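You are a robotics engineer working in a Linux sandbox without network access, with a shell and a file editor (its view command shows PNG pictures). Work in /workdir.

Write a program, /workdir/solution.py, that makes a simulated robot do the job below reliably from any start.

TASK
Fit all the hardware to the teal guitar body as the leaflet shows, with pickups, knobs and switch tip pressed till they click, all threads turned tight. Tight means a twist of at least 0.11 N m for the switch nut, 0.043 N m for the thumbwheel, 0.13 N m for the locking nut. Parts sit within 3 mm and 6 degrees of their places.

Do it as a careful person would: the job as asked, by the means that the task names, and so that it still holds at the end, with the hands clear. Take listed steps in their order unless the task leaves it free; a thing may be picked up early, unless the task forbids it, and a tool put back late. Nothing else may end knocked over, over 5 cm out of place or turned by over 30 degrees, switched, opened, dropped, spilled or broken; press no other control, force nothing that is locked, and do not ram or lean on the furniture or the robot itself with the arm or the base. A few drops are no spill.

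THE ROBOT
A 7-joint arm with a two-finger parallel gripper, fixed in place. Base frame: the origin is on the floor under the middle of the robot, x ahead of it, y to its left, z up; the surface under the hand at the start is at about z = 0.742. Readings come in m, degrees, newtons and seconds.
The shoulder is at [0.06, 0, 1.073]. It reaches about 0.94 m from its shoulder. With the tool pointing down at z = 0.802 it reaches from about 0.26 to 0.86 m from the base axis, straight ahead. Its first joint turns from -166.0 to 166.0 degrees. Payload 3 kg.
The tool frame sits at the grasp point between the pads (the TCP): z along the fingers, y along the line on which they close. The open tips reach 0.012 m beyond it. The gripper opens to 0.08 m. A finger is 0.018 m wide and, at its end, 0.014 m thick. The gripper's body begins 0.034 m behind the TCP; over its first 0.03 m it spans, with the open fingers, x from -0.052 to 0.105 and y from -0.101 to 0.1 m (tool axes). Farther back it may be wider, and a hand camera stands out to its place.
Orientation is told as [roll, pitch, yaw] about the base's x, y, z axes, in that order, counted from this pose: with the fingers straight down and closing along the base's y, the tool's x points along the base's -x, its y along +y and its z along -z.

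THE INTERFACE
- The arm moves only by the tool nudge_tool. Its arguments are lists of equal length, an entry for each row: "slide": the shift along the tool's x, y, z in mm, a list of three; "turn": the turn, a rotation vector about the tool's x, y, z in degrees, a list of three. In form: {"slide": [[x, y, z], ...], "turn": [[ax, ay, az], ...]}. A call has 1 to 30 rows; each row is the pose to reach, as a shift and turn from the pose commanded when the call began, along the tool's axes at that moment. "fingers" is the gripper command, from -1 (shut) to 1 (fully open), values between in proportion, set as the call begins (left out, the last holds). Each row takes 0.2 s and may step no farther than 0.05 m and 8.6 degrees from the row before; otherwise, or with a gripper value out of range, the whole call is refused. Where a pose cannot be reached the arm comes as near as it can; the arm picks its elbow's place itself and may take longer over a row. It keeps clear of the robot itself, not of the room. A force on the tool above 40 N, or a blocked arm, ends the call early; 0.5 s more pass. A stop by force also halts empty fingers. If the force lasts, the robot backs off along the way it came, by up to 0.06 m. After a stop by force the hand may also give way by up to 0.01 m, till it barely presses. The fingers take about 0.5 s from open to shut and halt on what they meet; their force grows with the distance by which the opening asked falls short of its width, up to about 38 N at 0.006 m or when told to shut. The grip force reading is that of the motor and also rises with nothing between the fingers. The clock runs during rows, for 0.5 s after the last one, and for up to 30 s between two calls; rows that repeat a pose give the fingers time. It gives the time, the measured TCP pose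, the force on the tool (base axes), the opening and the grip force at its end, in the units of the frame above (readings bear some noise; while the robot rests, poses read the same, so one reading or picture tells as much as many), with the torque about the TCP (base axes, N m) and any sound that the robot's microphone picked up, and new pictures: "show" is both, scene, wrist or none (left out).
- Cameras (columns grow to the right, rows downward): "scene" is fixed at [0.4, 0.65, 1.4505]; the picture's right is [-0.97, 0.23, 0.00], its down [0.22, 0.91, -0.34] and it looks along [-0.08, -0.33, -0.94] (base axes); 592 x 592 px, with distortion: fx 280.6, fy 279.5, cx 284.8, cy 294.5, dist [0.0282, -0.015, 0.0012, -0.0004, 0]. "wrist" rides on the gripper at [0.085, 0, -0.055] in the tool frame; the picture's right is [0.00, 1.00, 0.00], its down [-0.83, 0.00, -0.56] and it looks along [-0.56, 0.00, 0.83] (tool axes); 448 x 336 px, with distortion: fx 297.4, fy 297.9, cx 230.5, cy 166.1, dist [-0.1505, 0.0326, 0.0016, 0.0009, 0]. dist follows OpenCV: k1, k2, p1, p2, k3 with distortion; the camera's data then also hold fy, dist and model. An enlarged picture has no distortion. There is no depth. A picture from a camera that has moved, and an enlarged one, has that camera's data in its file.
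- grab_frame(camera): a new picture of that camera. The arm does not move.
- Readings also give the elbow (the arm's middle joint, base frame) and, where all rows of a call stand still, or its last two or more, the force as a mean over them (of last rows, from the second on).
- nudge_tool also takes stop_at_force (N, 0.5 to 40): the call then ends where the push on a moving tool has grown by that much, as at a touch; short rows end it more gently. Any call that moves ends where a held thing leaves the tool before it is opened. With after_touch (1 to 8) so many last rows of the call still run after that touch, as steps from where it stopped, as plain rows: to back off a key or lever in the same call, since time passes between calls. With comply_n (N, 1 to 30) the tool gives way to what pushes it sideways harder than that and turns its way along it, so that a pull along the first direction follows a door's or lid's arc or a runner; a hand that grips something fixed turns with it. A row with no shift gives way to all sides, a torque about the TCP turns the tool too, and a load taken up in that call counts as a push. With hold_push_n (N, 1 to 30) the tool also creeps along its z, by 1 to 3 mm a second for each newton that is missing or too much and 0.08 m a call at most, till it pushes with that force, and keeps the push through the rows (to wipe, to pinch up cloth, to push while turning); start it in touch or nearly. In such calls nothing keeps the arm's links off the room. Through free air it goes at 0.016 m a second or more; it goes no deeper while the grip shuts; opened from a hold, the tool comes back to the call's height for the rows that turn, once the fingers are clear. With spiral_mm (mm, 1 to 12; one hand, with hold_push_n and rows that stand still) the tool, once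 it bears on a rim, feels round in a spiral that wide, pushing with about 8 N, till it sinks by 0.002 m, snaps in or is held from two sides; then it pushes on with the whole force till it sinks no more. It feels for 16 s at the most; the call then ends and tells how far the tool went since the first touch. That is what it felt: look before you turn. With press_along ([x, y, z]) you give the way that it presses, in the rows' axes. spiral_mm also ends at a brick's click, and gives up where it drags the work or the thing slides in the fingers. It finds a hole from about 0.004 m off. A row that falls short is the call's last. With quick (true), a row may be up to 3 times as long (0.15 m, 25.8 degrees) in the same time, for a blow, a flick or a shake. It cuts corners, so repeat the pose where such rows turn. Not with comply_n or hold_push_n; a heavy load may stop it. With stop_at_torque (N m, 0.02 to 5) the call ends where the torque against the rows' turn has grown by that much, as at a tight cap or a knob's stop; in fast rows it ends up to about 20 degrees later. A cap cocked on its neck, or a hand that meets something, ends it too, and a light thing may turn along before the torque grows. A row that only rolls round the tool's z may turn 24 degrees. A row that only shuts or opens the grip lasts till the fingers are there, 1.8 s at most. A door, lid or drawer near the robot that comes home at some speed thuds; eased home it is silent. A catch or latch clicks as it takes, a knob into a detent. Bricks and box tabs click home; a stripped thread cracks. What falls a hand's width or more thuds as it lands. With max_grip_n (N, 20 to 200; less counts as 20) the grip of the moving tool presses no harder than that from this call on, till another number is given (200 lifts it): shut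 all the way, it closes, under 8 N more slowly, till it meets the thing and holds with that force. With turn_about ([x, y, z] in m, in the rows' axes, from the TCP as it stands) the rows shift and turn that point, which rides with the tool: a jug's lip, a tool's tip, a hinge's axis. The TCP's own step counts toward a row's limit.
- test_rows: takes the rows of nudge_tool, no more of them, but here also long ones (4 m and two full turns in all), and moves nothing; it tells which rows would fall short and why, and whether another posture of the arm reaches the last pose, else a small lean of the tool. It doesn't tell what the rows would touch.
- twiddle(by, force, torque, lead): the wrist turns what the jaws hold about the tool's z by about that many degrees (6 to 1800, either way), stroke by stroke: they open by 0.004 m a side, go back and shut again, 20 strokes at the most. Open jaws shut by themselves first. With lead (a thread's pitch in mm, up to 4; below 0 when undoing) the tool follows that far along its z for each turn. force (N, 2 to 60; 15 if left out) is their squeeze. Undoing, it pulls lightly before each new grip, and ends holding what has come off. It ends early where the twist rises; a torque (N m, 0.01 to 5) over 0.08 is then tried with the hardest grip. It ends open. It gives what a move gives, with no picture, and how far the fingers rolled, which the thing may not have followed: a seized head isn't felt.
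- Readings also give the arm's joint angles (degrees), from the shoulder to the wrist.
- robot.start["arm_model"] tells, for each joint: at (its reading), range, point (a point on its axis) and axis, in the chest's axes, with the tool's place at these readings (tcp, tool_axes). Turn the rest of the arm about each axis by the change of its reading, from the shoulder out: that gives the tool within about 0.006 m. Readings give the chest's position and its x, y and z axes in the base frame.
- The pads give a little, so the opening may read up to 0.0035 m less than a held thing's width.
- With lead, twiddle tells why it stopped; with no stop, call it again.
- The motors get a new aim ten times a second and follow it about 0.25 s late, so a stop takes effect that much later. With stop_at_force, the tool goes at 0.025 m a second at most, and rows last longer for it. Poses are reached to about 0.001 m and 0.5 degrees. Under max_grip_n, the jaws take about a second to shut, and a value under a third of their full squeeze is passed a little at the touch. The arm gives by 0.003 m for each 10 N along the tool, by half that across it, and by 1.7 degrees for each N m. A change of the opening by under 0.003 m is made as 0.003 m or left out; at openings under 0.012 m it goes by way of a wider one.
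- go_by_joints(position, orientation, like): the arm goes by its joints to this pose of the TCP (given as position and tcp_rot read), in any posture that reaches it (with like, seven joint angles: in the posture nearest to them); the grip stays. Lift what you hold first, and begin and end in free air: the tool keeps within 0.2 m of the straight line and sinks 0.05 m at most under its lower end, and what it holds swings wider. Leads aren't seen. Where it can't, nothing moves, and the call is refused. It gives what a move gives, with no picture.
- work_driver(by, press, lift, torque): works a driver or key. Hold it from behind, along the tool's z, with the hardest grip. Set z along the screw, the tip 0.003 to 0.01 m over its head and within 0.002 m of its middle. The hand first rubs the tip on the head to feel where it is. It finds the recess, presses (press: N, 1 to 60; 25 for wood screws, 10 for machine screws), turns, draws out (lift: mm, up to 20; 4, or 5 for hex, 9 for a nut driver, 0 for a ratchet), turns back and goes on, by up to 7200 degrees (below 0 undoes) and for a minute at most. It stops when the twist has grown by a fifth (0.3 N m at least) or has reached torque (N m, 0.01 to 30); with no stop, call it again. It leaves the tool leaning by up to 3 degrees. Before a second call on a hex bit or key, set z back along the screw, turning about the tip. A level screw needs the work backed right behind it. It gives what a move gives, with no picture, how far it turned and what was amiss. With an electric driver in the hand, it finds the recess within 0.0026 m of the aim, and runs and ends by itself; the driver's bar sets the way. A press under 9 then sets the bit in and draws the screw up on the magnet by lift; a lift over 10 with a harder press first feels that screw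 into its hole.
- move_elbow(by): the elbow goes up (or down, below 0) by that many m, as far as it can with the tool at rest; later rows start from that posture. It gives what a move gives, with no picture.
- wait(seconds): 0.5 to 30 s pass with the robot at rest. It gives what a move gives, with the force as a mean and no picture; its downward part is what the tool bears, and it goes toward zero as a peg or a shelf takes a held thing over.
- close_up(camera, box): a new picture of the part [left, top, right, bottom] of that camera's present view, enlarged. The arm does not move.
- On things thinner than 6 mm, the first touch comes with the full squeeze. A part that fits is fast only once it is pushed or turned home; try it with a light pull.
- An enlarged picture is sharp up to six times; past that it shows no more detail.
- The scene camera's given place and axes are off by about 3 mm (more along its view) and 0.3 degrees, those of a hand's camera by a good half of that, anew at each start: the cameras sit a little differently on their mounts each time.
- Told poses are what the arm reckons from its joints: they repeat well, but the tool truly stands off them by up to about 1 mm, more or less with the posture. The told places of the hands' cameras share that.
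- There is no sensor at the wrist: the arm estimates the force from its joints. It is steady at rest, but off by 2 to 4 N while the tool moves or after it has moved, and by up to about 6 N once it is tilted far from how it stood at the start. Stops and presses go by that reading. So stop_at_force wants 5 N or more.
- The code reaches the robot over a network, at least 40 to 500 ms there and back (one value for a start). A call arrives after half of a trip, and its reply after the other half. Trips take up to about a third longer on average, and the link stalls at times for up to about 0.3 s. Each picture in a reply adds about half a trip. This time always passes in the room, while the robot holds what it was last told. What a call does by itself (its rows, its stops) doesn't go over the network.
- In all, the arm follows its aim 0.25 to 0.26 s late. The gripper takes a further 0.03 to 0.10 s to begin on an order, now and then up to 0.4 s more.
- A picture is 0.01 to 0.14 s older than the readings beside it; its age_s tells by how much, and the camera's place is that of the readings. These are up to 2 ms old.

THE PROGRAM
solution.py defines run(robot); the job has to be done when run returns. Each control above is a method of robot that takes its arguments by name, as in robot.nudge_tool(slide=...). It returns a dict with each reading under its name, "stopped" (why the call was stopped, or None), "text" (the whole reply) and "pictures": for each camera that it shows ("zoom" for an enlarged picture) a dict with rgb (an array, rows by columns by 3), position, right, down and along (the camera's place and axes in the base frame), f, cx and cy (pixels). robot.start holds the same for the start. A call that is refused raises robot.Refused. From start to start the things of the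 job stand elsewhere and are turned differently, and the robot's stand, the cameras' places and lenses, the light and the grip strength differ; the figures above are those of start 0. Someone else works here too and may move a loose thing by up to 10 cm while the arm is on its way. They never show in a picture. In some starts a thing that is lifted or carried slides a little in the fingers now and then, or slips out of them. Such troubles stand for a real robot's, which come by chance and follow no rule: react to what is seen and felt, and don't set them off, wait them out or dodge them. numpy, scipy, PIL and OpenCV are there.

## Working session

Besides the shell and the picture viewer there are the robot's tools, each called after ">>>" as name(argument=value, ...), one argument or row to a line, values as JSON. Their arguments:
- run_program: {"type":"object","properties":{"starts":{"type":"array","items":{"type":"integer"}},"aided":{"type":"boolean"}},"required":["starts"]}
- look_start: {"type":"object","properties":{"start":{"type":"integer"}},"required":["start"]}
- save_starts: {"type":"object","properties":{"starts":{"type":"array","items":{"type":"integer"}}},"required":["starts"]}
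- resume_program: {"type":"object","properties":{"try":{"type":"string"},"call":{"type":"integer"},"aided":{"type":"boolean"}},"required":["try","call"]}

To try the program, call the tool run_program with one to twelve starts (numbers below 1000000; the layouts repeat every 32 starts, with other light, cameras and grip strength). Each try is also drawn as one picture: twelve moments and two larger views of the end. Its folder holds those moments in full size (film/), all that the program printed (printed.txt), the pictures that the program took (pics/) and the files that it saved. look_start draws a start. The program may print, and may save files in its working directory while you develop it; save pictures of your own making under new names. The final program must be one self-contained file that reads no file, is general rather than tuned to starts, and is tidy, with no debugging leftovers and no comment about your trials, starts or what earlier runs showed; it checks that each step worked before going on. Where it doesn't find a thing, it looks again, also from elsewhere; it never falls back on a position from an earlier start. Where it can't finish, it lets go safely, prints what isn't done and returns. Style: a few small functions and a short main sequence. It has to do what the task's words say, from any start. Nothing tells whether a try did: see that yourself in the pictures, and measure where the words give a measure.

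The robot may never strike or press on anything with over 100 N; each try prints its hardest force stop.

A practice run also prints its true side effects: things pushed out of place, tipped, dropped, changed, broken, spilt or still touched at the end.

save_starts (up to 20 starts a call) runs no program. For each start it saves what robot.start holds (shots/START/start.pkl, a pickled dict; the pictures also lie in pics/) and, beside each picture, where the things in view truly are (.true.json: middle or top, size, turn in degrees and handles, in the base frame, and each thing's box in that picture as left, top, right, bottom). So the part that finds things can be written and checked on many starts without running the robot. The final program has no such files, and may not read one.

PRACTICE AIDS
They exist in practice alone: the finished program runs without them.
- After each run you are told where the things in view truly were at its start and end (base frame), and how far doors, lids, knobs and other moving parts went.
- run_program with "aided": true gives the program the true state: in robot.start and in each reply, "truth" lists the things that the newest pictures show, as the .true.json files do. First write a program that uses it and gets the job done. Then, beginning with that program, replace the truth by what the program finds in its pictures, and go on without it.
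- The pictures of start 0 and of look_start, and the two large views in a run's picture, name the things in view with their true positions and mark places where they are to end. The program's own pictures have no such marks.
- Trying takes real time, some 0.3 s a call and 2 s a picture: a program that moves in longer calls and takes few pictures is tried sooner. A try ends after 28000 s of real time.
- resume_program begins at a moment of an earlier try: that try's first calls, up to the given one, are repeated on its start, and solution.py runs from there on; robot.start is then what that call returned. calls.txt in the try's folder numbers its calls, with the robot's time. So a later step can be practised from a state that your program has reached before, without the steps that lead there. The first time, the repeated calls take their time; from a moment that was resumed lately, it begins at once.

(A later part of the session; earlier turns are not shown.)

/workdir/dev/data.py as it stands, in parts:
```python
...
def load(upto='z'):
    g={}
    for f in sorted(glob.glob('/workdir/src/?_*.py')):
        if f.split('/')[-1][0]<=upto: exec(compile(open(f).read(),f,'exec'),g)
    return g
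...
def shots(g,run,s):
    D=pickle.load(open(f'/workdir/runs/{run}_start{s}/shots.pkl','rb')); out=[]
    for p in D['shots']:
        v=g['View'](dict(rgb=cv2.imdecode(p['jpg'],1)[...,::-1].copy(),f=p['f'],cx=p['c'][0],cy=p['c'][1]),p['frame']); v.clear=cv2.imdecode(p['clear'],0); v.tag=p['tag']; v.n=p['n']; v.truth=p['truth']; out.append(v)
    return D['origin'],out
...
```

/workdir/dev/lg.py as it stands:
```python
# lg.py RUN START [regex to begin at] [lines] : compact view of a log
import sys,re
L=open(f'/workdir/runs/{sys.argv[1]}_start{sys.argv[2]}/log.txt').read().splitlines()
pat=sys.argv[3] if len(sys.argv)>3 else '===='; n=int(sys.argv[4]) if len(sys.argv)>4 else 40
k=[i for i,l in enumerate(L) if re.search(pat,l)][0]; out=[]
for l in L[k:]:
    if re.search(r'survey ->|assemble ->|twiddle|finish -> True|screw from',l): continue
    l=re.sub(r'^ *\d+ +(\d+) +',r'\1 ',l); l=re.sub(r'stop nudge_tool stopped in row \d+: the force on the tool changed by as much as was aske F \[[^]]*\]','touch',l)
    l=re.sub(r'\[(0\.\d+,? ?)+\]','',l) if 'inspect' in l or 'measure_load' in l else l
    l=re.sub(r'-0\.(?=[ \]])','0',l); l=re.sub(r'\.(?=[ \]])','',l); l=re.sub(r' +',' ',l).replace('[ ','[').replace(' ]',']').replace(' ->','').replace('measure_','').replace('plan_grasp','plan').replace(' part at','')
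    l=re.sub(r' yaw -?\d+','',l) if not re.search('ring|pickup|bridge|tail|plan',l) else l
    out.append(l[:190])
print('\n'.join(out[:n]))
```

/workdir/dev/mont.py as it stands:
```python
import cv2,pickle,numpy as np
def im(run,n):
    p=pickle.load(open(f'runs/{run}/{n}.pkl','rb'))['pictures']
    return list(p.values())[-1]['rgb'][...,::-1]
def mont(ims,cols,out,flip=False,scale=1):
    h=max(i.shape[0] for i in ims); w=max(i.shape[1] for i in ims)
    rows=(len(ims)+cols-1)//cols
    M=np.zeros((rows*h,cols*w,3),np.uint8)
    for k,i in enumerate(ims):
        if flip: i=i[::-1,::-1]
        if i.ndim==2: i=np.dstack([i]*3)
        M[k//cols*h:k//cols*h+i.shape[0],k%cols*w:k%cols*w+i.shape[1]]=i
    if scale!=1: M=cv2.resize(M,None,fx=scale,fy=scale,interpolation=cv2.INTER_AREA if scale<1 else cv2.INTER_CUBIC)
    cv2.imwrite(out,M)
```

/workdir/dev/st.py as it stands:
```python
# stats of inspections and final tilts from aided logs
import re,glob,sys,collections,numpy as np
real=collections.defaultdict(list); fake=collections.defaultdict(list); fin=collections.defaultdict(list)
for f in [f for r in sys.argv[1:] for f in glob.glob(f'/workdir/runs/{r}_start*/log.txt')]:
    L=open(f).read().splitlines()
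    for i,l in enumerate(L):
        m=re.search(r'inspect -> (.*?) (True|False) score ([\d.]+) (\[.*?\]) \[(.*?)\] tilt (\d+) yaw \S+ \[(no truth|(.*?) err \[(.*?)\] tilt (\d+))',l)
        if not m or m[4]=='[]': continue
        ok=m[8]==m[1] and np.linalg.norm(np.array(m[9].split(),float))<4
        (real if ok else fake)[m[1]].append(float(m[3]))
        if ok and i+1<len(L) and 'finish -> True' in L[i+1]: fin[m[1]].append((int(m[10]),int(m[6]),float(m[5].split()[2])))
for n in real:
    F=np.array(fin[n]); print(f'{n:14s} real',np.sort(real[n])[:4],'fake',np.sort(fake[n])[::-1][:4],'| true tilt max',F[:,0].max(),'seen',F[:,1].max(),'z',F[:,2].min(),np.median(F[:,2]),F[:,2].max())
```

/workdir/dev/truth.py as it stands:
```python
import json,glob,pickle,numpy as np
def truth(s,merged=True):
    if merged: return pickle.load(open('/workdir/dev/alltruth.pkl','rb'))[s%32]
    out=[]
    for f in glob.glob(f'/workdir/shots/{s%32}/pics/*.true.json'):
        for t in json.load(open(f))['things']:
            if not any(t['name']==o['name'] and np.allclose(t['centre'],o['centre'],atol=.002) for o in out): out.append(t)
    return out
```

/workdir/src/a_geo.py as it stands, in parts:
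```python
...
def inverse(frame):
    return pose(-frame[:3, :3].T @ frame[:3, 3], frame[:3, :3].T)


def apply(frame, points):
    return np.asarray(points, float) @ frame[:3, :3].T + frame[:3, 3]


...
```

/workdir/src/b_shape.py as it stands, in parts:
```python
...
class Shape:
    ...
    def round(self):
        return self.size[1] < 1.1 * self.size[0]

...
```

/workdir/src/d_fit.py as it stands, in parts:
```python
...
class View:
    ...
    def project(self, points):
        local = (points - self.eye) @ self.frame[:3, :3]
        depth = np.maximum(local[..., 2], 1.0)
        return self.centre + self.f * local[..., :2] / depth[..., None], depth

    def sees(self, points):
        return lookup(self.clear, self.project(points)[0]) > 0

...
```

>>> run_program(
  starts=[49,91,94,54,10,11,16,18,19,20,24,26],
  aided=true,
)

```text
start 49: the program ran to its end; ended at 1871 s after 871 calls; force stops 0; side effects: none; picture: runs/022_start49/film.png
truly, at the start (base frame, m): small pickup ring middle [0.097, 0.521, 0.757], turned 45.0 degrees; large pickup ring middle [0.145, 0.569, 0.757], turned 45.0 degrees; switch washer middle [0.028, 0.518, 0.756], turned -45.0 degrees; bridge middle [0.71, 0.231, 0.754], turned -142.0 degrees; tailpiece middle [0.625, 0.237, 0.759], turned 136.0 degrees; spacer middle [0.74, 0.401, 0.745], turned 120.0 degrees; spacer middle [0.473, -0.001, 0.745], turned 20.0 degrees; neck pickup middle [0.295, 0.811, 0.753], turned 38.0 degrees; bridge pickup middle [0.146, 0.659, 0.761], turned -127.0 degrees; thumbwheel middle [0.554, 0.226, 0.758], turned -45.0 degrees; locking nut middle [0.728, 0.337, 0.747], turned 90.0 degrees; thumbwheel middle [0.519, 0.191, 0.758], turned -45.0 degrees; locking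 nut middle [0.553, 0.157, 0.755], turned -64.0 degrees; volume knob middle [0.585, 0.095, 0.755], turned 52.0 degrees; tone knob middle [0.455, 0.101, 0.755], turned -45.0 degrees; volume knob middle [0.53, 0.091, 0.755], turned 139.0 degrees
truly, at the end (base frame, m): small pickup ring middle [0.306, 0.425, 0.786], turned -45.0 degrees; large pickup ring middle [0.369, 0.36, 0.786], turned -45.0 degrees; switch washer middle [0.205, 0.402, 0.785], turned -9.0 degrees; bridge middle [0.405, 0.324, 0.798], turned 135.0 degrees; tailpiece middle [0.439, 0.289, 0.801], turned 134.0 degrees; spacer middle [0.41, 0.26, 0.789], turned -24.0 degrees; spacer middle [0.468, 0.317, 0.789], turned 68.0 degrees; neck pickup middle [0.306, 0.424, 0.781], turned 135.0 degrees; bridge pickup middle [0.369, 0.36, 0.781], turned 134.0 degrees; switch nut middle [0.205, 0.401, 0.789], turned -53.0 degrees; switch tip middle [0.205, 0.401, 0.809], turned -51.0 degrees; thumbwheel middle [0.378, 0.298, 0.789], turned -11.0 degrees; locking nut middle [0.41, 0.26, 0.809], turned 145.0 degrees; thumbwheel middle [0.431, 0.35, 0.789], turned 23.0 degrees; locking nut middle [0.468, 0.318, 0.809], turned -76.0 degrees; volume knob middle [0.429, 0.425, 0.794], turned 55.0 degrees
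All the hardware is fitted.
real 2481 cpu 78 robot 1871 calls 871

start 91: the program ran to its end; ended at 1859 s after 865 calls; force stops 0; side effects: none; picture: runs/022_start91/film.png
truly, at the start (base frame, m): small pickup ring middle [0.132, 0.556, 0.757], turned 45.0 degrees; large pickup ring middle [0.18, 0.605, 0.757], turned 45.0 degrees; switch washer middle [0.064, 0.553, 0.756], turned -45.0 degrees; bridge middle [0.728, 0.325, 0.752], turned 116.0 degrees; tailpiece middle [0.658, 0.262, 0.762], turned 45.0 degrees; spacer middle [0.578, 0.18, 0.753], turned 178.0 degrees; spacer middle [0.751, 0.415, 0.745], turned -27.0 degrees; neck pickup middle [0.349, 0.766, 0.753], turned 130.0 degrees; bridge pickup middle [0.167, 0.721, 0.758], turned -123.0 degrees; switch nut middle [0.1, 0.516, 0.758], turned -45.0 degrees; switch tip middle [0.041, 0.603, 0.745], turned 93.0 degrees; thumbwheel middle [0.59, 0.262, 0.758], turned -45.0 degrees; locking nut middle [0.677, 0.15, 0.749], turned 60.0 degrees; thumbwheel middle [0.554, 0.226, 0.758], turned -45.0 degrees; locking nut middle [0.477, 0.078, 0.747], turned -162.0 degrees; volume knob middle [0.53, 0.176, 0.755], turned -45.0 degrees
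truly, at the end (base frame, m): small pickup ring middle [0.342, 0.46, 0.786], turned -45.0 degrees; large pickup ring middle [0.406, 0.396, 0.786], turned -45.0 degrees; switch washer middle [0.241, 0.436, 0.785], turned -128.0 degrees; bridge middle [0.442, 0.36, 0.799], turned -45.0 degrees; tailpiece middle [0.476, 0.325, 0.801], turned -46.0 degrees; spacer middle [0.505, 0.354, 0.789], turned 180.0 degrees; spacer middle [0.447, 0.296, 0.789], turned -163.0 degrees; neck pickup middle [0.342, 0.459, 0.781], turned -45.0 degrees; bridge pickup middle [0.406, 0.396, 0.781], turned 135.0 degrees; switch nut middle [0.242, 0.435, 0.789], turned -61.0 degrees; switch tip middle [0.242, 0.435, 0.809], turned 130.0 degrees; thumbwheel middle [0.468, 0.386, 0.789], turned -13.0 degrees; locking nut middle [0.447, 0.296, 0.809], turned 155.0 degrees; thumbwheel middle [0.415, 0.333, 0.789], turned 24.0 degrees; locking nut middle [0.505, 0.354, 0.809], turned -179.0 degrees; volume knob middle [0.465, 0.461, 0.794], turned -115.0 degrees
All the hardware is fitted.
real 2554 cpu 98 robot 1859 calls 865

start 94: the program ran to its end; ended at 2456 s after 1521 calls; force stops 0; side effects: none; picture: runs/022_start94/film.png
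truly, at the start (base frame, m): small pickup ring middle [0.026, 0.592, 0.757], turned 45.0 degrees; large pickup ring middle [0.074, 0.64, 0.757], turned 45.0 degrees; bridge middle [0.666, 0.284, 0.746], turned 152.0 degrees; tailpiece middle [0.581, 0.199, 0.753], turned 10.0 degrees; spacer middle [0.556, 0.211, 0.753], turned -98.0 degrees; neck pickup middle [0.094, 0.802, 0.757], turned -129.0 degrees; bridge pickup middle [0.227, 0.806, 0.753], turned 35.0 degrees; switch nut middle [-0.006, 0.552, 0.758], turned -45.0 degrees; thumbwheel middle [0.484, 0.297, 0.758], turned -45.0 degrees; locking nut middle [0.511, 0.252, 0.755], turned -102.0 degrees; locking nut middle [0.47, 0.194, 0.755], turned -24.0 degrees; volume knob middle [0.506, 0.165, 0.755], turned 96.0 degrees; tone knob middle [0.432, 0.165, 0.755], turned -177.0 degrees; volume knob middle [0.431, 0.095, 0.755], turned -99.0 degrees; tone knob middle [0.48, 0.119, 0.753], turned -67.0 degrees; parts board middle [0.083, 0.648, 0.749], turned -45.0 degrees
truly, at the end (base frame, m): small pickup ring middle [0.237, 0.493, 0.786], turned -45.0 degrees; large pickup ring middle [0.3, 0.429, 0.786], turned -45.0 degrees; switch washer middle [0.136, 0.47, 0.785], turned -120.0 degrees; bridge middle [0.666, 0.284, 0.746], turned 152.0 degrees; tailpiece middle [0.581, 0.198, 0.753], turned 10.0 degrees; spacer middle [0.399, 0.388, 0.789], turned -64.0 degrees; neck pickup middle [0.236, 0.493, 0.781], turned -46.0 degrees; bridge pickup middle [0.3, 0.43, 0.781], turned 135.0 degrees; switch nut middle [0.136, 0.469, 0.789], turned -57.0 degrees; switch tip middle [0.136, 0.469, 0.808], turned -55.0 degrees; thumbwheel middle [0.362, 0.42, 0.789], turned -116.0 degrees; locking nut middle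 [0.399, 0.388, 0.809], turned -104.0 degrees; thumbwheel middle [0.31, 0.367, 0.789], turned -113.0 degrees; locking nut middle [0.341, 0.33, 0.809], turned 17.0 degrees; volume knob middle [0.359, 0.495, 0.794], turned 17.0 degrees; tone knob middle [0.407, 0.478, 0.794], turned -34.0 degrees
All the hardware is fitted.
real 3074 cpu 310 robot 2456 calls 1521

start 54: the program ran to its end; ended at 1741 s after 938 calls; force stops 0; side effects: none; picture: runs/022_start54/film.png
truly, at the start (base frame, m): small pickup ring middle [0.052, 0.625, 0.757], turned 45.0 degrees; large pickup ring middle [0.1, 0.673, 0.757], turned 45.0 degrees; switch washer middle [-0.016, 0.622, 0.756], turned -45.0 degrees; bridge middle [0.68, 0.433, 0.746], turned 37.0 degrees; tailpiece middle [0.652, 0.329, 0.755], turned -36.0 degrees; spacer middle [0.543, 0.266, 0.753], turned 77.0 degrees; spacer middle [0.435, 0.141, 0.745], turned -74.0 degrees; neck pickup middle [0.297, 0.848, 0.753], turned -19.0 degrees; bridge pickup middle [0.168, 0.829, 0.761], turned 120.0 degrees; thumbwheel middle [0.519, 0.332, 0.758], turned -45.0 degrees; locking nut middle [0.376, 0.169, 0.747], turned 110.0 degrees; thumbwheel middle [0.484, 0.297, 0.758], turned -45.0 degrees; locking nut middle [0.544, 0.195, 0.755], turned -119.0 degrees; volume knob middle [0.459, 0.247, 0.755], turned -45.0 degrees; tone knob middle [0.419, 0.207, 0.755], turned -45.0 degrees; volume knob middle [0.484, 0.121, 0.753], turned -141.0 degrees
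truly, at the end (base frame, m): small pickup ring middle [0.272, 0.53, 0.786], turned -45.0 degrees; large pickup ring middle [0.335, 0.467, 0.786], turned -45.0 degrees; switch washer middle [0.171, 0.505, 0.785], turned -136.0 degrees; bridge middle [0.371, 0.43, 0.798], turned 135.0 degrees; tailpiece middle [0.405, 0.396, 0.801], turned 135.0 degrees; spacer middle [0.434, 0.424, 0.789], turned 76.0 degrees; spacer middle [0.377, 0.366, 0.789], turned 21.0 degrees; neck pickup middle [0.271, 0.53, 0.781], turned -45.0 degrees; bridge pickup middle [0.335, 0.467, 0.781], turned 135.0 degrees; switch nut middle [0.171, 0.506, 0.789], turned -56.0 degrees; switch tip middle [0.171, 0.506, 0.809], turned 141.0 degrees; thumbwheel middle [0.345, 0.404, 0.789], turned 25.0 degrees; locking nut middle [0.434, 0.424, 0.809], turned 153.0 degrees; thumbwheel middle [0.397, 0.456, 0.789], turned 24.0 degrees; locking nut middle [0.376, 0.366, 0.809], turned -52.0 degrees; volume knob middle [0.481, 0.479, 0.794], turned 27.0 degrees
All the hardware is fitted.
real 2505 cpu 101 robot 1741 calls 938

start 10: the program ran to its end; ended at 1990 s after 852 calls; force stops 0; side effects: none; picture: runs/022_start10/film.png
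truly, at the start (base frame, m): small pickup ring middle [0.07, 0.528, 0.757], turned 50.0 degrees; large pickup ring middle [0.114, 0.579, 0.757], turned 50.0 degrees; switch washer middle [0.002, 0.519, 0.756], turned -40.0 degrees; bridge middle [0.698, 0.262, 0.751], turned -121.0 degrees; tailpiece middle [0.622, 0.226, 0.762], turned 45.0 degrees; spacer middle [0.69, 0.184, 0.745], turned -176.0 degrees; spacer middle [0.493, 0.069, 0.753], turned -105.0 degrees; neck pickup middle [0.182, 0.669, 0.761], turned 164.0 degrees; bridge pickup middle [0.302, 0.748, 0.753], turned 84.0 degrees; switch nut middle [0.041, 0.485, 0.758], turned -40.0 degrees; switch tip middle [0.161, 0.732, 0.753], turned -176.0 degrees; thumbwheel middle [0.554, 0.226, 0.758], turned -45.0 degrees; locking nut middle [0.561, 0.072, 0.755], turned -24.0 degrees; thumbwheel middle [0.519, 0.191, 0.758], turned -45.0 degrees; volume knob middle [0.44, 0.049, 0.747], turned -171.0 degrees; tone knob middle [0.455, 0.101, 0.755], turned -45.0 degrees
truly, at the end (base frame, m): small pickup ring middle [0.305, 0.423, 0.786], turned -46.0 degrees; large pickup ring middle [0.368, 0.36, 0.786], turned -46.0 degrees; switch washer middle [0.205, 0.401, 0.785], turned -44.0 degrees; bridge middle [0.404, 0.323, 0.798], turned -46.0 degrees; tailpiece middle [0.438, 0.287, 0.801], turned 134.0 degrees; spacer middle [0.409, 0.259, 0.789], turned -62.0 degrees; spacer middle [0.467, 0.316, 0.789], turned -106.0 degrees; neck pickup middle [0.305, 0.423, 0.781], turned -46.0 degrees; bridge pickup middle [0.368, 0.359, 0.781], turned -45.0 degrees; switch nut middle [0.205, 0.4, 0.789], turned -79.0 degrees; switch tip middle [0.205, 0.4, 0.808], turned -96.0 degrees; thumbwheel middle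 [0.43, 0.348, 0.789], turned -119.0 degrees; locking nut middle [0.467, 0.316, 0.809], turned -121.0 degrees; thumbwheel middle [0.377, 0.297, 0.789], turned -113.0 degrees; locking nut middle [0.409, 0.259, 0.809], turned 107.0 degrees; volume knob middle [0.515, 0.371, 0.794], turned -69.0 degrees
All the hardware is fitted.
real 2670 cpu 75 robot 1990 calls 852

start 11: the program ran to its end; ended at 2725 s after 1534 calls; force stops 0; side effects: none; picture: runs/022_start11/film.png
truly, at the start (base frame, m): small pickup ring middle [0.016, 0.588, 0.757], turned 45.0 degrees; large pickup ring middle [0.064, 0.636, 0.757], turned 45.0 degrees; bridge middle [0.645, 0.269, 0.752], turned 44.0 degrees; tailpiece middle [0.666, 0.379, 0.747], turned -11.0 degrees; spacer middle [0.585, 0.33, 0.753], turned -49.0 degrees; spacer middle [0.703, 0.348, 0.745], turned 51.0 degrees; neck pickup middle [0.132, 0.768, 0.761], turned -147.0 degrees; bridge pickup middle [0.081, 0.715, 0.761], turned 24.0 degrees; switch tip middle [0.181, 0.699, 0.753], turned -87.0 degrees; thumbwheel middle [0.484, 0.297, 0.758], turned -45.0 degrees; locking nut middle [0.501, 0.256, 0.755], turned -33.0 degrees; thumbwheel middle [0.448, 0.262, 0.758], turned -45.0 degrees; locking nut middle [0.452, 0.085, 0.751], turned 10.0 degrees; volume knob middle [0.598, 0.253, 0.755], turned 54.0 degrees; tone knob middle [0.557, 0.291, 0.755], turned 177.0 degrees; volume knob middle [0.388, 0.136, 0.755], turned -98.0 degrees
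truly, at the end (base frame, m): small pickup ring middle [0.235, 0.495, 0.786], turned 135.0 degrees; large pickup ring middle [0.298, 0.432, 0.786], turned 135.0 degrees; switch washer middle [0.134, 0.472, 0.785], turned 83.0 degrees; bridge middle [0.334, 0.396, 0.798], turned -45.0 degrees; tailpiece middle [0.368, 0.361, 0.801], turned -45.0 degrees; spacer middle [0.339, 0.332, 0.789], turned 96.0 degrees; spacer middle [0.397, 0.39, 0.789], turned 69.0 degrees; neck pickup middle [0.235, 0.495, 0.781], turned 134.0 degrees; bridge pickup middle [0.298, 0.432, 0.781], turned -46.0 degrees; switch nut middle [0.134, 0.472, 0.789], turned -76.0 degrees; switch tip middle [0.134, 0.472, 0.809], turned -15.0 degrees; thumbwheel middle [0.36, 0.421, 0.789], turned -115.0 degrees; locking nut middle [0.397, 0.389, 0.809], turned -48.0 degrees; thumbwheel middle [0.308, 0.369, 0.789], turned -113.0 degrees; locking nut middle [0.452, 0.084, 0.751], turned 12.0 degrees; volume knob middle [0.444, 0.444, 0.794], turned 50.0 degrees
All the hardware is fitted.
real 3478 cpu 247 robot 2724 calls 1534

start 16: the program ran to its end; ended at 1724 s after 853 calls; force stops 0; side effects: none; picture: runs/022_start16/film.png
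truly, at the start (base frame, m): small pickup ring middle [0.062, 0.627, 0.757], turned 45.0 degrees; large pickup ring middle [0.11, 0.675, 0.757], turned 45.0 degrees; switch washer middle [-0.007, 0.624, 0.756], turned -45.0 degrees; bridge middle [0.535, 0.235, 0.754], turned 12.0 degrees; tailpiece middle [0.587, 0.332, 0.762], turned 45.0 degrees; spacer middle [0.451, 0.197, 0.753], turned 25.0 degrees; spacer middle [0.633, 0.439, 0.745], turned 6.0 degrees; neck pickup middle [0.23, 0.828, 0.757], turned -23.0 degrees; bridge pickup middle [0.121, 0.818, 0.758], turned -136.0 degrees; switch nut middle [0.03, 0.587, 0.758], turned -45.0 degrees; switch tip middle [0.039, 0.506, 0.745], turned 163.0 degrees; thumbwheel middle [0.519, 0.332, 0.758], turned -45.0 degrees; locking nut middle [0.566, 0.285, 0.755], turned 18.0 degrees; thumbwheel middle [0.484, 0.297, 0.758], turned -45.0 degrees; locking nut middle [0.423, 0.12, 0.747], turned 85.0 degrees; volume knob middle [0.745, 0.429, 0.747], turned -130.0 degrees
truly, at the end (base frame, m): small pickup ring middle [0.271, 0.53, 0.786], turned -46.0 degrees; large pickup ring middle [0.334, 0.465, 0.786], turned -46.0 degrees; switch washer middle [0.17, 0.507, 0.785], turned -96.0 degrees; bridge middle [0.37, 0.429, 0.798], turned -46.0 degrees; tailpiece middle [0.403, 0.394, 0.801], turned 134.0 degrees; spacer middle [0.433, 0.422, 0.789], turned -24.0 degrees; spacer middle [0.375, 0.365, 0.789], turned 14.0 degrees; neck pickup middle [0.271, 0.53, 0.781], turned -46.0 degrees; bridge pickup middle [0.334, 0.465, 0.781], turned 134.0 degrees; switch nut middle [0.17, 0.507, 0.789], turned -52.0 degrees; switch tip middle [0.17, 0.507, 0.808], turned -60.0 degrees; thumbwheel middle [0.343, 0.403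, 0.789], turned 43.0 degrees; locking nut middle [0.375, 0.365, 0.809], turned -1.0 degrees; thumbwheel middle [0.396, 0.455, 0.789], turned -112.0 degrees; locking nut middle [0.433, 0.422, 0.809], turned 145.0 degrees; volume knob middle [0.394, 0.53, 0.794], turned -31.0 degrees
All the hardware is fitted.
real 2384 cpu 63 robot 1723 calls 853

start 18: the program ran to its end; ended at 1703 s after 793 calls; force stops 1, the hardest at 40 N; side effects: none; picture: runs/022_start18/film.png
truly, at the start (base frame, m): small pickup ring middle [0.026, 0.592, 0.757], turned 45.0 degrees; large pickup ring middle [0.074, 0.64, 0.757], turned 45.0 degrees; switch washer middle [-0.042, 0.588, 0.756], turned -45.0 degrees; bridge middle [0.636, 0.262, 0.746], turned -34.0 degrees; tailpiece middle [0.552, 0.297, 0.762], turned 45.0 degrees; spacer middle [0.46, 0.111, 0.753], turned 160.0 degrees; spacer middle [0.656, 0.392, 0.745], turned -9.0 degrees; neck pickup middle [0.264, 0.802, 0.753], turned -129.0 degrees; bridge pickup middle [0.081, 0.778, 0.758], turned 5.0 degrees; switch nut middle [-0.006, 0.552, 0.758], turned -45.0 degrees; switch tip middle [-0.032, 0.647, 0.745], turned 113.0 degrees; thumbwheel middle [0.484, 0.297, 0.758], turned -45.0 degrees; locking nut middle [0.701, 0.426, 0.747], turned -32.0 degrees; thumbwheel middle [0.448, 0.262, 0.758], turned -45.0 degrees; locking nut middle [0.471, 0.233, 0.755], turned 117.0 degrees; volume knob middle [0.438, 0.167, 0.755], turned 82.0 degrees
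truly, at the end (base frame, m): small pickup ring middle [0.236, 0.495, 0.786], turned -45.0 degrees; large pickup ring middle [0.3, 0.431, 0.786], turned -45.0 degrees; switch washer middle [0.135, 0.471, 0.785], turned -144.0 degrees; bridge middle [0.336, 0.394, 0.798], turned 135.0 degrees; tailpiece middle [0.37, 0.359, 0.801], turned 135.0 degrees; spacer middle [0.341, 0.331, 0.789], turned 161.0 degrees; spacer middle [0.4, 0.388, 0.789], turned -55.0 degrees; neck pickup middle [0.236, 0.494, 0.781], turned 135.0 degrees; bridge pickup middle [0.299, 0.43, 0.781], turned -45.0 degrees; switch nut middle [0.135, 0.47, 0.789], turned -34.0 degrees; switch tip middle [0.135, 0.47, 0.808], turned -121.0 degrees; thumbwheel middle [0.362, 0.42, 0.789], turned 26.0 degrees; locking nut middle [0.341, 0.331, 0.809], turned -86.0 degrees; thumbwheel middle [0.309, 0.368, 0.789], turned 24.0 degrees; locking nut middle [0.399, 0.388, 0.809], turned 107.0 degrees; volume knob middle [0.446, 0.443, 0.794], turned 136.0 degrees
All the hardware is fitted.
real 2249 cpu 85 robot 1703 calls 793

start 19: the program ran to its end; ended at 2035 s after 890 calls; force stops 1, the hardest at 40 N; side effects: none; picture: runs/022_start19/film.png
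truly, at the start (base frame, m): small pickup ring middle [0.026, 0.592, 0.757], turned 45.0 degrees; large pickup ring middle [0.074, 0.64, 0.757], turned 45.0 degrees; switch washer middle [-0.042, 0.588, 0.756], turned -45.0 degrees; bridge middle [0.658, 0.371, 0.746], turned 46.0 degrees; tailpiece middle [0.552, 0.297, 0.762], turned 45.0 degrees; spacer middle [0.667, 0.413, 0.745], turned 55.0 degrees; spacer middle [0.438, 0.129, 0.753], turned -159.0 degrees; neck pickup middle [0.071, 0.771, 0.757], turned -12.0 degrees; bridge pickup middle [0.24, 0.832, 0.753], turned -138.0 degrees; switch nut middle [-0.006, 0.552, 0.758], turned -45.0 degrees; switch tip middle [0.124, 0.748, 0.753], turned -4.0 degrees; thumbwheel middle [0.484, 0.297, 0.758], turned -45.0 degrees; locking nut middle [0.481, 0.161, 0.755], turned 66.0 degrees; thumbwheel middle [0.448, 0.262, 0.758], turned -45.0 degrees; locking nut middle [0.559, 0.209, 0.755], turned 120.0 degrees; volume knob middle [0.508, 0.218, 0.755], turned -37.0 degrees
truly, at the end (base frame, m): small pickup ring middle [0.236, 0.495, 0.786], turned -45.0 degrees; large pickup ring middle [0.299, 0.432, 0.786], turned -45.0 degrees; switch washer middle [0.136, 0.472, 0.785], turned -61.0 degrees; bridge middle [0.335, 0.395, 0.798], turned -45.0 degrees; tailpiece middle [0.369, 0.36, 0.801], turned 135.0 degrees; spacer middle [0.34, 0.331, 0.789], turned -67.0 degrees; spacer middle [0.398, 0.389, 0.789], turned -161.0 degrees; neck pickup middle [0.236, 0.495, 0.781], turned 135.0 degrees; bridge pickup middle [0.299, 0.431, 0.781], turned -46.0 degrees; switch nut middle [0.136, 0.472, 0.789], turned -45.0 degrees; switch tip middle [0.135, 0.472, 0.809], turned -88.0 degrees; thumbwheel middle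 [0.361, 0.421, 0.789], turned -51.0 degrees; locking nut middle [0.399, 0.389, 0.809], turned 126.0 degrees; thumbwheel middle [0.309, 0.369, 0.789], turned -121.0 degrees; locking nut middle [0.34, 0.331, 0.809], turned 104.0 degrees; volume knob middle [0.359, 0.496, 0.794], turned -30.0 degrees
All the hardware is fitted.
real 2533 cpu 79 robot 2035 calls 890

start 20: the program ran to its end; ended at 1553 s after 801 calls; force stops 1, the hardest at 40 N; side effects: none; picture: runs/022_start20/film.png
truly, at the start (base frame, m): small pickup ring middle [0.168, 0.521, 0.757], turned 45.0 degrees; large pickup ring middle [0.216, 0.569, 0.757], turned 45.0 degrees; switch washer middle [0.099, 0.518, 0.756], turned -45.0 degrees; bridge middle [0.721, 0.137, 0.753], turned -133.0 degrees; tailpiece middle [0.742, 0.191, 0.757], turned -130.0 degrees; spacer middle [0.668, 0.208, 0.753], turned -123.0 degrees; spacer middle [0.615, 0.173, 0.753], turned 51.0 degrees; neck pickup middle [0.387, 0.738, 0.753], turned 55.0 degrees; bridge pickup middle [0.301, 0.682, 0.761], turned -75.0 degrees; thumbwheel middle [0.625, 0.226, 0.758], turned -45.0 degrees; locking nut middle [0.641, 0.124, 0.755], turned 44.0 degrees; thumbwheel middle [0.59, 0.191, 0.758], turned -45.0 degrees; locking nut middle [0.594, 0.013, 0.75], turned 134.0 degrees; volume knob middle [0.763, 0.316, 0.747], turned -11.0 degrees; tone knob middle [0.611, 0.088, 0.755], turned -121.0 degrees; volume knob middle [0.544, 0.082, 0.755], turned 92.0 degrees
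truly, at the end (base frame, m): small pickup ring middle [0.377, 0.424, 0.786], turned -45.0 degrees; large pickup ring middle [0.44, 0.361, 0.786], turned -45.0 degrees; switch washer middle [0.277, 0.401, 0.785], turned -64.0 degrees; bridge middle [0.476, 0.325, 0.798], turned -45.0 degrees; tailpiece middle [0.511, 0.291, 0.801], turned -45.0 degrees; spacer middle [0.541, 0.319, 0.789], turned -126.0 degrees; spacer middle [0.483, 0.261, 0.789], turned 79.0 degrees; neck pickup middle [0.377, 0.425, 0.781], turned -45.0 degrees; bridge pickup middle [0.441, 0.361, 0.781], turned -45.0 degrees; switch nut middle [0.277, 0.401, 0.789], turned -60.0 degrees; switch tip middle [0.277, 0.401, 0.809], turned -68.0 degrees; thumbwheel middle [0.503, 0.351, 0.789], turned -133.0 degrees; locking nut middle [0.54, 0.319, 0.809], turned -37.0 degrees; thumbwheel middle [0.45, 0.299, 0.789], turned 25.0 degrees; locking nut middle [0.482, 0.261, 0.809], turned 117.0 degrees; volume knob middle [0.587, 0.374, 0.794], turned -93.0 degrees
All the hardware is fitted.
real 2211 cpu 73 robot 1553 calls 801

start 24: the program ran to its end; ended at 1957 s after 883 calls; force stops 1, the hardest at 40 N; side effects: none; picture: runs/022_start24/film.png
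truly, at the start (base frame, m): small pickup ring middle [0.045, 0.562, 0.757], turned 52.0 degrees; large pickup ring middle [0.087, 0.616, 0.757], turned 52.0 degrees; bridge middle [0.695, 0.249, 0.752], turned 102.0 degrees; tailpiece middle [0.587, 0.262, 0.762], turned 45.0 degrees; spacer middle [0.672, 0.341, 0.745], turned -161.0 degrees; spacer middle [0.428, 0.139, 0.753], turned -124.0 degrees; neck pickup middle [0.215, 0.807, 0.753], turned 102.0 degrees; bridge pickup middle [0.13, 0.671, 0.761], turned 52.0 degrees; thumbwheel middle [0.519, 0.262, 0.758], turned -45.0 degrees; locking nut middle [0.528, 0.206, 0.755], turned 110.0 degrees; thumbwheel middle [0.484, 0.226, 0.758], turned -45.0 degrees; locking nut middle [0.601, 0.15, 0.749], turned 58.0 degrees; volume knob middle [0.501, 0.163, 0.755], turned 16.0 degrees; tone knob middle [0.408, 0.087, 0.747], turned 103.0 degrees; volume knob middle [0.451, 0.057, 0.753], turned -22.0 degrees; tone knob middle [0.516, 0.095, 0.755], turned 141.0 degrees
truly, at the end (base frame, m): small pickup ring middle [0.272, 0.459, 0.786], turned -45.0 degrees; large pickup ring middle [0.335, 0.396, 0.786], turned -45.0 degrees; switch washer middle [0.171, 0.434, 0.785], turned -128.0 degrees; bridge middle [0.371, 0.359, 0.798], turned 135.0 degrees; tailpiece middle [0.405, 0.324, 0.801], turned -46.0 degrees; spacer middle [0.434, 0.353, 0.789], turned 161.0 degrees; spacer middle [0.376, 0.295, 0.789], turned -65.0 degrees; neck pickup middle [0.271, 0.458, 0.781], turned -45.0 degrees; bridge pickup middle [0.335, 0.395, 0.781], turned -45.0 degrees; switch nut middle [0.171, 0.435, 0.789], turned -28.0 degrees; switch tip middle [0.171, 0.435, 0.809], turned -56.0 degrees; thumbwheel middle [0.397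, 0.384, 0.789], turned -115.0 degrees; locking nut middle [0.434, 0.352, 0.809], turned -92.0 degrees; thumbwheel middle [0.344, 0.332, 0.789], turned 21.0 degrees; locking nut middle [0.376, 0.295, 0.809], turned -156.0 degrees; volume knob middle [0.481, 0.407, 0.794], turned 17.0 degrees
All the hardware is fitted.
real 2605 cpu 74 robot 1957 calls 883

start 26: the program ran to its end; ended at 1820 s after 969 calls; force stops 0; side effects: none; picture: runs/022_start26/film.png
truly, at the start (base frame, m): small pickup ring middle [0.132, 0.627, 0.757], turned 45.0 degrees; large pickup ring middle [0.18, 0.675, 0.757], turned 45.0 degrees; switch washer middle [0.064, 0.624, 0.756], turned -45.0 degrees; bridge middle [0.762, 0.433, 0.746], turned -30.0 degrees; tailpiece middle [0.631, 0.262, 0.758], turned 118.0 degrees; spacer middle [0.512, 0.126, 0.745], turned -117.0 degrees; spacer middle [0.717, 0.44, 0.745], turned 140.0 degrees; neck pickup middle [0.189, 0.837, 0.753], turned 149.0 degrees; bridge pickup middle [0.23, 0.725, 0.761], turned 45.0 degrees; switch nut middle [0.1, 0.587, 0.758], turned -45.0 degrees; switch tip middle [0.067, 0.682, 0.745], turned 44.0 degrees; thumbwheel middle [0.59, 0.332, 0.758], turned -45.0 degrees; locking nut middle [0.753, 0.349, 0.747], turned -153.0 degrees; thumbwheel middle [0.554, 0.297, 0.758], turned -45.0 degrees; locking nut middle [0.6, 0.146, 0.749], turned 48.0 degrees; volume knob middle [0.531, 0.227, 0.755], turned -164.0 degrees
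truly, at the end (base frame, m): small pickup ring middle [0.344, 0.529, 0.786], turned -45.0 degrees; large pickup ring middle [0.407, 0.465, 0.786], turned -45.0 degrees; switch washer middle [0.242, 0.505, 0.785], turned -84.0 degrees; bridge middle [0.442, 0.43, 0.798], turned 135.0 degrees; tailpiece middle [0.477, 0.395, 0.801], turned 135.0 degrees; spacer middle [0.507, 0.423, 0.789], turned -113.0 degrees; spacer middle [0.448, 0.365, 0.789], turned 174.0 degrees; neck pickup middle [0.343, 0.529, 0.781], turned -45.0 degrees; bridge pickup middle [0.407, 0.465, 0.781], turned -45.0 degrees; switch nut middle [0.243, 0.506, 0.789], turned -59.0 degrees; switch tip middle [0.243, 0.506, 0.809], turned -76.0 degrees; thumbwheel middle [0.469, 0.455, 0.789], turned 24.0 degrees; locking nut middle [0.506, 0.423, 0.809], turned 133.0 degrees; thumbwheel middle [0.416, 0.403, 0.789], turned -110.0 degrees; volume knob middle [0.553, 0.478, 0.794], turned -105.0 degrees; tone knob middle [0.566, 0.427, 0.794], turned -151.0 degrees
All the hardware is fitted.
real 2358 cpu 138 robot 1820 calls 969
```

```bash
cd /workdir; for d in runs/022_*; do echo "$d $(grep -c 'left the tool' $d/log.txt) slips, $(grep -c 'survey ->' $d/log.txt) surveys, $(grep -c 'drag ->' $d/log.txt) drags, $(grep -c spiral $d/log.txt) spirals $(grep -c 'pick -> False' $d/log.txt) misses"; grep -E "assemble TROUBLE" -B0 $d/log.txt | cut -c1-100; done; cd dev; python3 st.py 022
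```

```text
runs/022_start10 0 slips, 4 surveys, 0 drags, 4 spirals 0 misses
runs/022_start11 4 slips, 26 surveys, 0 drags, 1 spirals 4 misses
  1385  754   assemble TROUBLE it was not found
runs/022_start16 0 slips, 4 surveys, 0 drags, 5 spirals 0 misses
runs/022_start18 0 slips, 4 surveys, 2 drags, 1 spirals 0 misses
runs/022_start19 0 slips, 5 surveys, 0 drags, 2 spirals 1 misses
runs/022_start20 0 slips, 5 surveys, 0 drags, 2 spirals 1 misses
runs/022_start24 0 slips, 5 surveys, 0 drags, 4 spirals 0 misses
runs/022_start26 0 slips, 13 surveys, 0 drags, 0 spirals 0 misses
  1023  550   assemble TROUBLE it was not found
runs/022_start49 0 slips, 4 surveys, 2 drags, 2 spirals 2 misses
runs/022_start54 2 slips, 6 surveys, 0 drags, 6 spirals 0 misses
runs/022_start91 1 slips, 6 surveys, 2 drags, 3 spirals 0 misses
runs/022_start94 1 slips, 33 surveys, 4 drags, 5 spirals 1 misses
   920  546   assemble TROUBLE it was not found
--
  1205  764   assemble TROUBLE it was not found
--
  1697 1067   assemble TROUBLE it was not found
thumbwheel     real [0.33 0.38 0.39 0.39] fake [] | true tilt max 0.0 seen 1.0 z 5.1 5.7 6.7
spacer         real [0.47 0.49 0.49 0.49] fake [0.2  0.19 0.15 0.13] | true tilt max 0.0 seen 0.0 z 4.7 5.4 6.0
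tailpiece      real [0.33 0.4  0.46 0.47] fake [0.3  0.21] | true tilt max 0.0 seen 2.0 z 17.1 17.5 18.4
locking nut    real [0.34 0.36 0.36 0.37] fake [0.11 0.1  0.09 0.09] | true tilt max 0.0 seen 1.0 z 24.8 25.4 26.5
bridge         real [0.45 0.46 0.48 0.51] fake [0.29 0.23 0.23 0.14] | true tilt max 0.0 seen 1.0 z 13.8 14.3 15.2
bridge pickup  real [0.59 0.6  0.6  0.6 ] fake [] | true tilt max 0.0 seen 1.0 z -2.9 -2.45 -1.7
neck pickup    real [0.47 0.48 0.49 0.49] fake [] | true tilt max 0.0 seen 0.0 z -3.3 -2.55 -1.3
large ring     real [0.62 0.62 0.63 0.64] fake [0.33 0.33 0.26 0.26] | true tilt max 0.0 seen 0.0 z 2.5 3.1 4.0
small ring     real [0.55 0.55 0.56 0.56] fake [] | true tilt max 0.0 seen 0.0 z 2.6 3.0 4.0
washer         real [0.37 0.37 0.39 0.39] fake [] | true tilt max 0.0 seen 1.0 z 1.2 1.7000000000000002 2.8
switch nut     real [0.4  0.45 0.46 0.46] fake [] | true tilt max 0.0 seen 1.0 z 5.1 5.65 6.2
switch tip     real [0.35 0.38 0.39 0.4 ] fake [] | true tilt max 3.0 seen 3.0 z 24.7 25.15 25.5
volume knob    real [0.4  0.42 0.43 0.43] fake [0.56 0.54 0.53 0.52] | true tilt max 0.0 seen 0.0 z 10.6 11.25 12.0
tone knob      real [0.52 0.59 0.61 0.62] fake [0.75 0.74 0.72 0.71] | true tilt max 0.0 seen 0.0 z 10.6 11.4 11.9
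```

```bash
cd /workdir/dev; grep -n "survey ->" ../runs/022_start94/log.txt | head -3 | cut -c1-600;  python3 lg.py 022 94 '==== tailpiece' 24 | cut -c1-175; echo; python3 lg.py 022 94 '==== bridge \(' 14 | cut -c1-175; echo; grep -n "====" ../runs/022_start11/log.txt | cut -c1-70 | head -9
```

```text
8:    32   31  survey -> cpu 15 clutter 6649 tone knob 0.65 [298 -95 -29] 0; thumbwheel 0.60 [240  36 -27] 1; tone knob 0.59 [365 -93 -32] 36; locking nut 0.58 [292  24 -30] 2; spacer 0.54 [353  27 -32] 3; thumbwheel 0.52 [240 -14 -27] 0; locking nut 0.52 [304 -47 -29] 4; volume knob 0.48 [ 346 -145  -30] 1; volume knob 0.46 [350 -41 -29] 1; tailpiece 0.42 [379  36 -31] 5; large ring 0.27 [ 379 -153  -20] 94; bridge pickup 0.22 [202  80 -25] 86; bridge pickup 0.21 [202 -27 -26] 87; spacer 0.20 [314  83 -37] 66; spacer 0.18 [266  81 -36] 92
11:    64   54  survey -> cpu 22 clutter 9444 thumbwheel 0.60 [240  36 -27] 1; locking nut 0.58 [292  24 -30] 2; spacer 0.57 [353  25 -33] 2; spacer 0.57 [272 296 -41] 2; tailpiece 0.42 [379  36 -31] 5; bridge 0.35 [378 153 -40] 101; bridge pickup 0.33 [189 111 -30] 91; spacer 0.25 [271 132 -36] 102; small ring 0.25 [380 206 -23] 93; spacer 0.22 [267  78 -35] 104; washer 0.18 [364 170 -16] 90; neck pickup 0.18 [229 118 -30] 90; washer 0.17 [382  26 -13] 91
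13:    85   74  survey -> cpu 29 clutter 12942 bridge pickup 0.70 [-301  213  -32] 1; neck pickup 0.60 [-392  116  -27] 7; tailpiece 0.33 [-287   11  -34] 88; neck pickup 0.22 [-232  117  -30] 92
546 assemble ==== tailpiece (115, 41, 0)
546 survey [320 -55]
553 unwind [0.6, 17.0, 55.9, 128.0, -20.2, 44.1, 14.1] [52.3, 9.8, 3.6, 128.3, -0.9, 42.0, 0.4]
575 inspect tailpiece False score 0.33 [380 35.2 -29.4] tilt 11 yaw 55 [tailpiece err [0.4 0.6 -0.1] tilt 7 yaw 55]
575 survey [320 165]
577 unwind [10.6, 14.2, 45.5, 127.9, -14.8, 43.1, 10.5] [51.9, 9.7, 3.9, 128.5, -0.7, 41.8, 0.5]
597 survey [-320 165]
623 unwind [43.1, 9.9, 12.8, 128.6, -3.5, 41.5, 2.4] [48.5, 9.8, 7.4, 128.6, -2.1, 41.5, 1.4]
627 inspect tailpiece False score 0.30 [-292.6 18.5 -35.3] tilt 92 yaw -90 [parts board err [-2 18.7 -2.1] tilt 0 yaw 0]
627 survey [-320 -55]
648 survey [0 -55]
669 survey [0 60]
671 unwind [22.2, 11.7, 33.9, 128.4, -9.3, 42.2, 6.6] [52.9, 9.8, 3.0, 128.1, -0.8, 42.3, 0.8]
691 survey [-540 -55]
712 survey [540 -55]
720 unwind [114.4, 18.8, -59.2, 127.6, 23.2, 44.9, -16.2] [52.5, 9.8, 3.3, 128.3, -0.7, 42.1, 0.3]
736 survey [540 165]
764 inspect tailpiece False score 0.21 [390.7 278.7 -39.8] tilt 6 yaw -0 [no truth]
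764 assemble TROUBLE it was not found
764 assemble ==== locking nut (115, 41, 0)
768 inspect locking nut True score 0.38 [293 22.5 -27.8] tilt 1 [locking nut err [1.1 -0.6 -0.5] tilt 0]
768 plan cost 0 lean 1 yaw 92 open 25 [0 0 13] axis [0 0 0] depths [0 0 0] reach -25
773 pick True shut 16.6 w 16.6 [292.7 22 7.1] tilt 1
775 load [1.1 -0.1 12.6] axis [0.7 -0.1 0] was [0.3 0 13.1] w 16.6 [locking nut err [1 -1.4 0.4] tilt 1]

855 assemble ==== bridge (66, 37, 0)
862 inspect bridge False score 0.29 [378.3 153 -40] tilt 102 yaw -124 [bridge err [-0.5 -2.4 -3.8] tilt 90 yaw -163]
864 unwind [96.3, 12.6, -40.7, 128.3, 12.3, 42.9, -9.1] [53.2, 9.8, 2.7, 128.2, -0.6, 42.2, 0.1]
870 inspect bridge False score 0.23 [88.2 155.5 -17.9] tilt 90 yaw 0 [no truth]
870 survey [320 -55]
891 survey [320 165]
894 unwind [-4.5, 20.4, 61.3, 127.5, -25.7, 45.9, 17.8] [52.7, 9.7, 3.2, 128.4, -0.8, 41.9, 0.6]
914 survey [-320 165]
935 survey [-320 -55]
955 survey [0 -55]
975 survey [0 60]
977 unwind [24.8, 11.4, 31.2, 128.5, -8.3, 42.1, 5.9] [52.5, 9.7, 3.5, 128.4, -0.8, 42.0, 0.6]
997 survey [-540 -55]
1023 inspect bridge False score 0.14 [-504.3 35.9 -22.8] tilt 72 yaw 96 [no truth]

16:   127   96  assemble ==== thumbwheel (66, 37, 0)
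30:   276  146  assemble ==== thumbwheel (66, -37, 0)
44:   407  195  assemble ==== spacer (115, 41, 0)
54:   454  221  assemble ==== spacer (115, -41, 0)
73:   524  262  assemble ==== tailpiece (115, 41, 0)
160:   980  500  assemble ==== locking nut (115, 41, 0)
173:  1113  546  assemble ==== locking nut (115, -41, 0)
198:  1385  754  assemble ==== bridge (66, 37, 0)
208:  1427  775  assemble ==== bridge pickup (15.3, 0, 0)
```

```bash
cd /workdir/dev; grep -nE "====|TROUBLE" ../runs/022_start94/log.txt | cut -c1-70 | sed -n 3,14p;  python3 lg.py 022 94 '==== spacer \(115, -41' 30 | cut -c1-175; echo; python3 lg.py 022 11 '==== locking nut \(115, -41' 12 | cut -c1-175; grep "survey ->" ../runs/022_start11/log.txt | head -1 | cut -c1-500; echo;  python3 lg.py 022 26 '==== locking nut \(115, -41' 12 | cut -c1-175; grep "survey ->" ../runs/022_start26/log.txt | head -1 | cut -c1-500
```

```text
45:   377  196  assemble ==== spacer (115, 41, 0)
56:   416  223  assemble ==== spacer (115, -41, 0)
111:   920  546   assemble TROUBLE it was not found
112:   920  546  assemble ==== tailpiece (115, 41, 0)
139:  1205  764   assemble TROUBLE it was not found
140:  1205  764  assemble ==== locking nut (115, 41, 0)
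154:  1324  810  assemble ==== locking nut (115, -41, 0)
167:  1440  855  assemble ==== bridge (66, 37, 0)
193:  1697 1067   assemble TROUBLE it was not found
194:  1697 1067  assemble ==== bridge pickup (15.3, 0, 0)
221:  1815 1143  assemble ==== neck pickup (-74.7, 0, 0)
247:  1896 1195  assemble ==== large ring (15.3, 0, 0)
223 assemble ==== spacer (115, -41, 0)
227 seat (115, -41, 0) off [1.5 -0.7 1].0 [0.35]
233 inspect spacer True score 0.60 [272.3 294.5 -38.8] tilt 0 [spacer err [-0.3 -0.8 -1.5] tilt 0]
233 plan none
233 drag [272.3 294.5 -38.8] tilt 0
233 plan_drag cost 47 pull [39 -22.5 0]
233 touch_down [319.3 275.3 -13] lean 29 depths [205.7 212.2 256.7] reach -16
238 stop touch at [318.2 276.2 -12.8]
238 touch_down True
242 drag [311.8 270.9 -38.8] tilt 0
248 inspect spacer True score 0.49 [302.2 275.9 -36.9] tilt 90 [spacer err [0 0.3 -1.6] tilt 90]
248 plan none
248 drag [302.2 275.9 -36.9] tilt 90
248 plan_drag cost 12 pull [0 -45 0]
248 touch_down [348.2 264.9 -16] lean 12 depths [0 0 0] reach -47
252 stop touch at [348.7 265.2 -15.3]
252 touch_down True
255 drag [301.9 230.9 -36.9] tilt 90
262 inspect spacer False score 0.20 [301.9 230.9 -36.9] tilt 90 [no truth]
262 survey [302 231]
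275 unwind [114.5, 18.8, -59.4, 127.8, 23.0, 45.0, -16.5] [53.2, 9.6, 2.6, 128.6, -0.6, 41.8, 0.5]
292 inspect spacer False score 0.19 [309.6 264.6 -40.7] tilt 17 [spacer err [-0.4 1.1 -5.4] tilt 90]
294 unwind [22.2, 11.9, 33.9, 128.1, -10.0, 42.6, 7.1] [52.7, 9.7, 3.3, 128.4, -1.1, 42.1, 0.8]
301 inspect spacer False score 0.13 [267.7 87 -30] tilt 77 [no truth]
307 inspect spacer False score 0.04 [311 132.1 -35.2] tilt 93 [no truth]
307 survey [320 -55]
327 survey [320 165]
335 unwind [0.2, 17.7, 56.4, 127.7, -21.4, 44.2, 15.1] [52.2, 9.7, 3.8, 128.5, -1.0, 41.9, 0.6]
357 inspect spacer False score 0.06 [271.3 132.4 -35.5] tilt 102 [no truth]
357 survey [-320 165]

546 assemble ==== locking nut (115, -41, 0)
546 survey [320 -55]
567 survey [320 165]
585 unwind [14.5, 12.8, 41.9, 128.2, -12.6, 42.9, 9.1] [52.6, 9.7, 3.4, 128.1, -1.0, 42.6, 0.8]
590 survey [-320 165]
611 survey [-320 -55]
631 survey [0 -55]
651 survey [0 60]
659 unwind [14.8, 12.6, 41.5, 128.2, -12.7, 42.9, 8.9] [52.0, 9.6, 4.0, 128.5, -1.1, 41.9, 0.8]
674 survey [-540 -55]
695 survey [540 -55]
704 unwind [127.6, 31.9, -74.0, 126.5, 40.3, 51.4, -27.9] [53.0, 9.7, 3.1, 128.3, -1.1, 42.3, 0.8]
    45   35  survey -> cpu 15 clutter 6469 tone knob 0.70 [319 -68 -28] 0; tone knob 0.67 [297  84 -29] 1; thumbwheel 0.62 [241  35 -27] 1; locking nut 0.61 [282  18 -30] 0; thumbwheel 0.61 [241 -15 -27] 2; volume knob 0.56 [ 287 -146  -29] 1; volume knob 0.51 [353  86 -29] 1; bridge 0.37 [ 385 -119  -41] 100; large ring 0.34 [379 -31 -20] 94; neck pickup 0.23 [204  72 -25] 97; bridge pickup 0.22 [203 -19 -27] 86; spacer 0.16 [267  80 -34] 92; neck pickup 0.16 [361 -92 -13] 95

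330 assemble ==== locking nut (115, -41, 0)
330 survey [320 -55]
351 survey [320 165]
377 inspect locking nut False score 0.08 [272.9 129.8 -34] tilt 96 [no truth]
377 survey [-320 165]
398 survey [-320 -55]
407 unwind [36.1, 10.1, 13.0, 128.3, -2.9, 42.1, 2.0] [40.8, 9.8, 8.2, 128.3, -1.7, 42.1, 1.0]
423 survey [0 -55]
450 inspect locking nut False score 0.10 [118 -19.1 3] tilt 70 [spacer err [1.5 22.3 -3.1] tilt 0]
450 survey [0 60]
452 unwind [95.6, 13.9, -46.8, 128.4, 15.0, 42.7, -10.8] [45.1, 9.6, 4.0, 128.5, -0.8, 41.9, 0.5]
472 survey [-540 -55]
    37   31  survey -> cpu 15 clutter 7517 spacer 0.68 [ 332 -167  -41] 1; tone knob 0.65 [ 266 -159  -33] 31; tone knob 0.64 [319 -68 -29] 0; thumbwheel 0.60 [240  36 -28] 2; volume knob 0.56 [ 319 -125  -30] 1; thumbwheel 0.55 [240 -15 -28] 1; tailpiece 0.54 [320  15 -28] 11; volume knob 0.41 [274 -81 -30] 1; large ring 0.33 [380 -31 -21] 94; large ring 0.28 [ 380 -150  -21] 94; bridge pickup 0.21 [202 -18 -28] 86; bridge pickup 0.21 [202  63 -29] 86; spacer 0.17 [262  80 -36] 97
```

```bash
cd /workdir/dev; cat > t33.py <<'E'
from data import *
g=load(); globals().update(g)
rows=[]
def crop(v,p,r=22):
    px,d=v.project(np.array([p],float)); h=max(8,int(r*v.f/d[0])); I=cv2.getRectSubPix(v.rgb[...,::-1].copy(),(2*h,2*h),tuple(map(float,px[0]))); return cv2.resize(I,(200,200),interpolation=cv2.INTER_CUBIC)[::-1,::-1]
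def row(s,p,n0,n1,r=22):
    o,V=shots(g,'022',s)
    if p[2]>100: p=apply(inverse(o),p); print(s,p.round(1))
    vs=[v for v in V if n0<=v.n<=n1 and v.sees(np.array([p],float))[0]]
    I=[crop(v,p,r) for v in vs[:8]]; rows.append(np.hstack(I+[np.zeros((200,200,3),np.uint8)]*(8-len(I))))
row(11,(452,85,751),10,36); row(26,(600,146,749),10,32); row(94,(310,263.5,-36),255,293); row(94,(379,155,-37),855,862,60); row(94,(380,35,-30),570,576,60)
cv2.imwrite('/workdir/v/a.png',np.vstack(rows))
E
python3 t33.py
```

```text
11 [ 369.  -136.8  -33. ]
26 [379.5 -89.5 -34. ]
```

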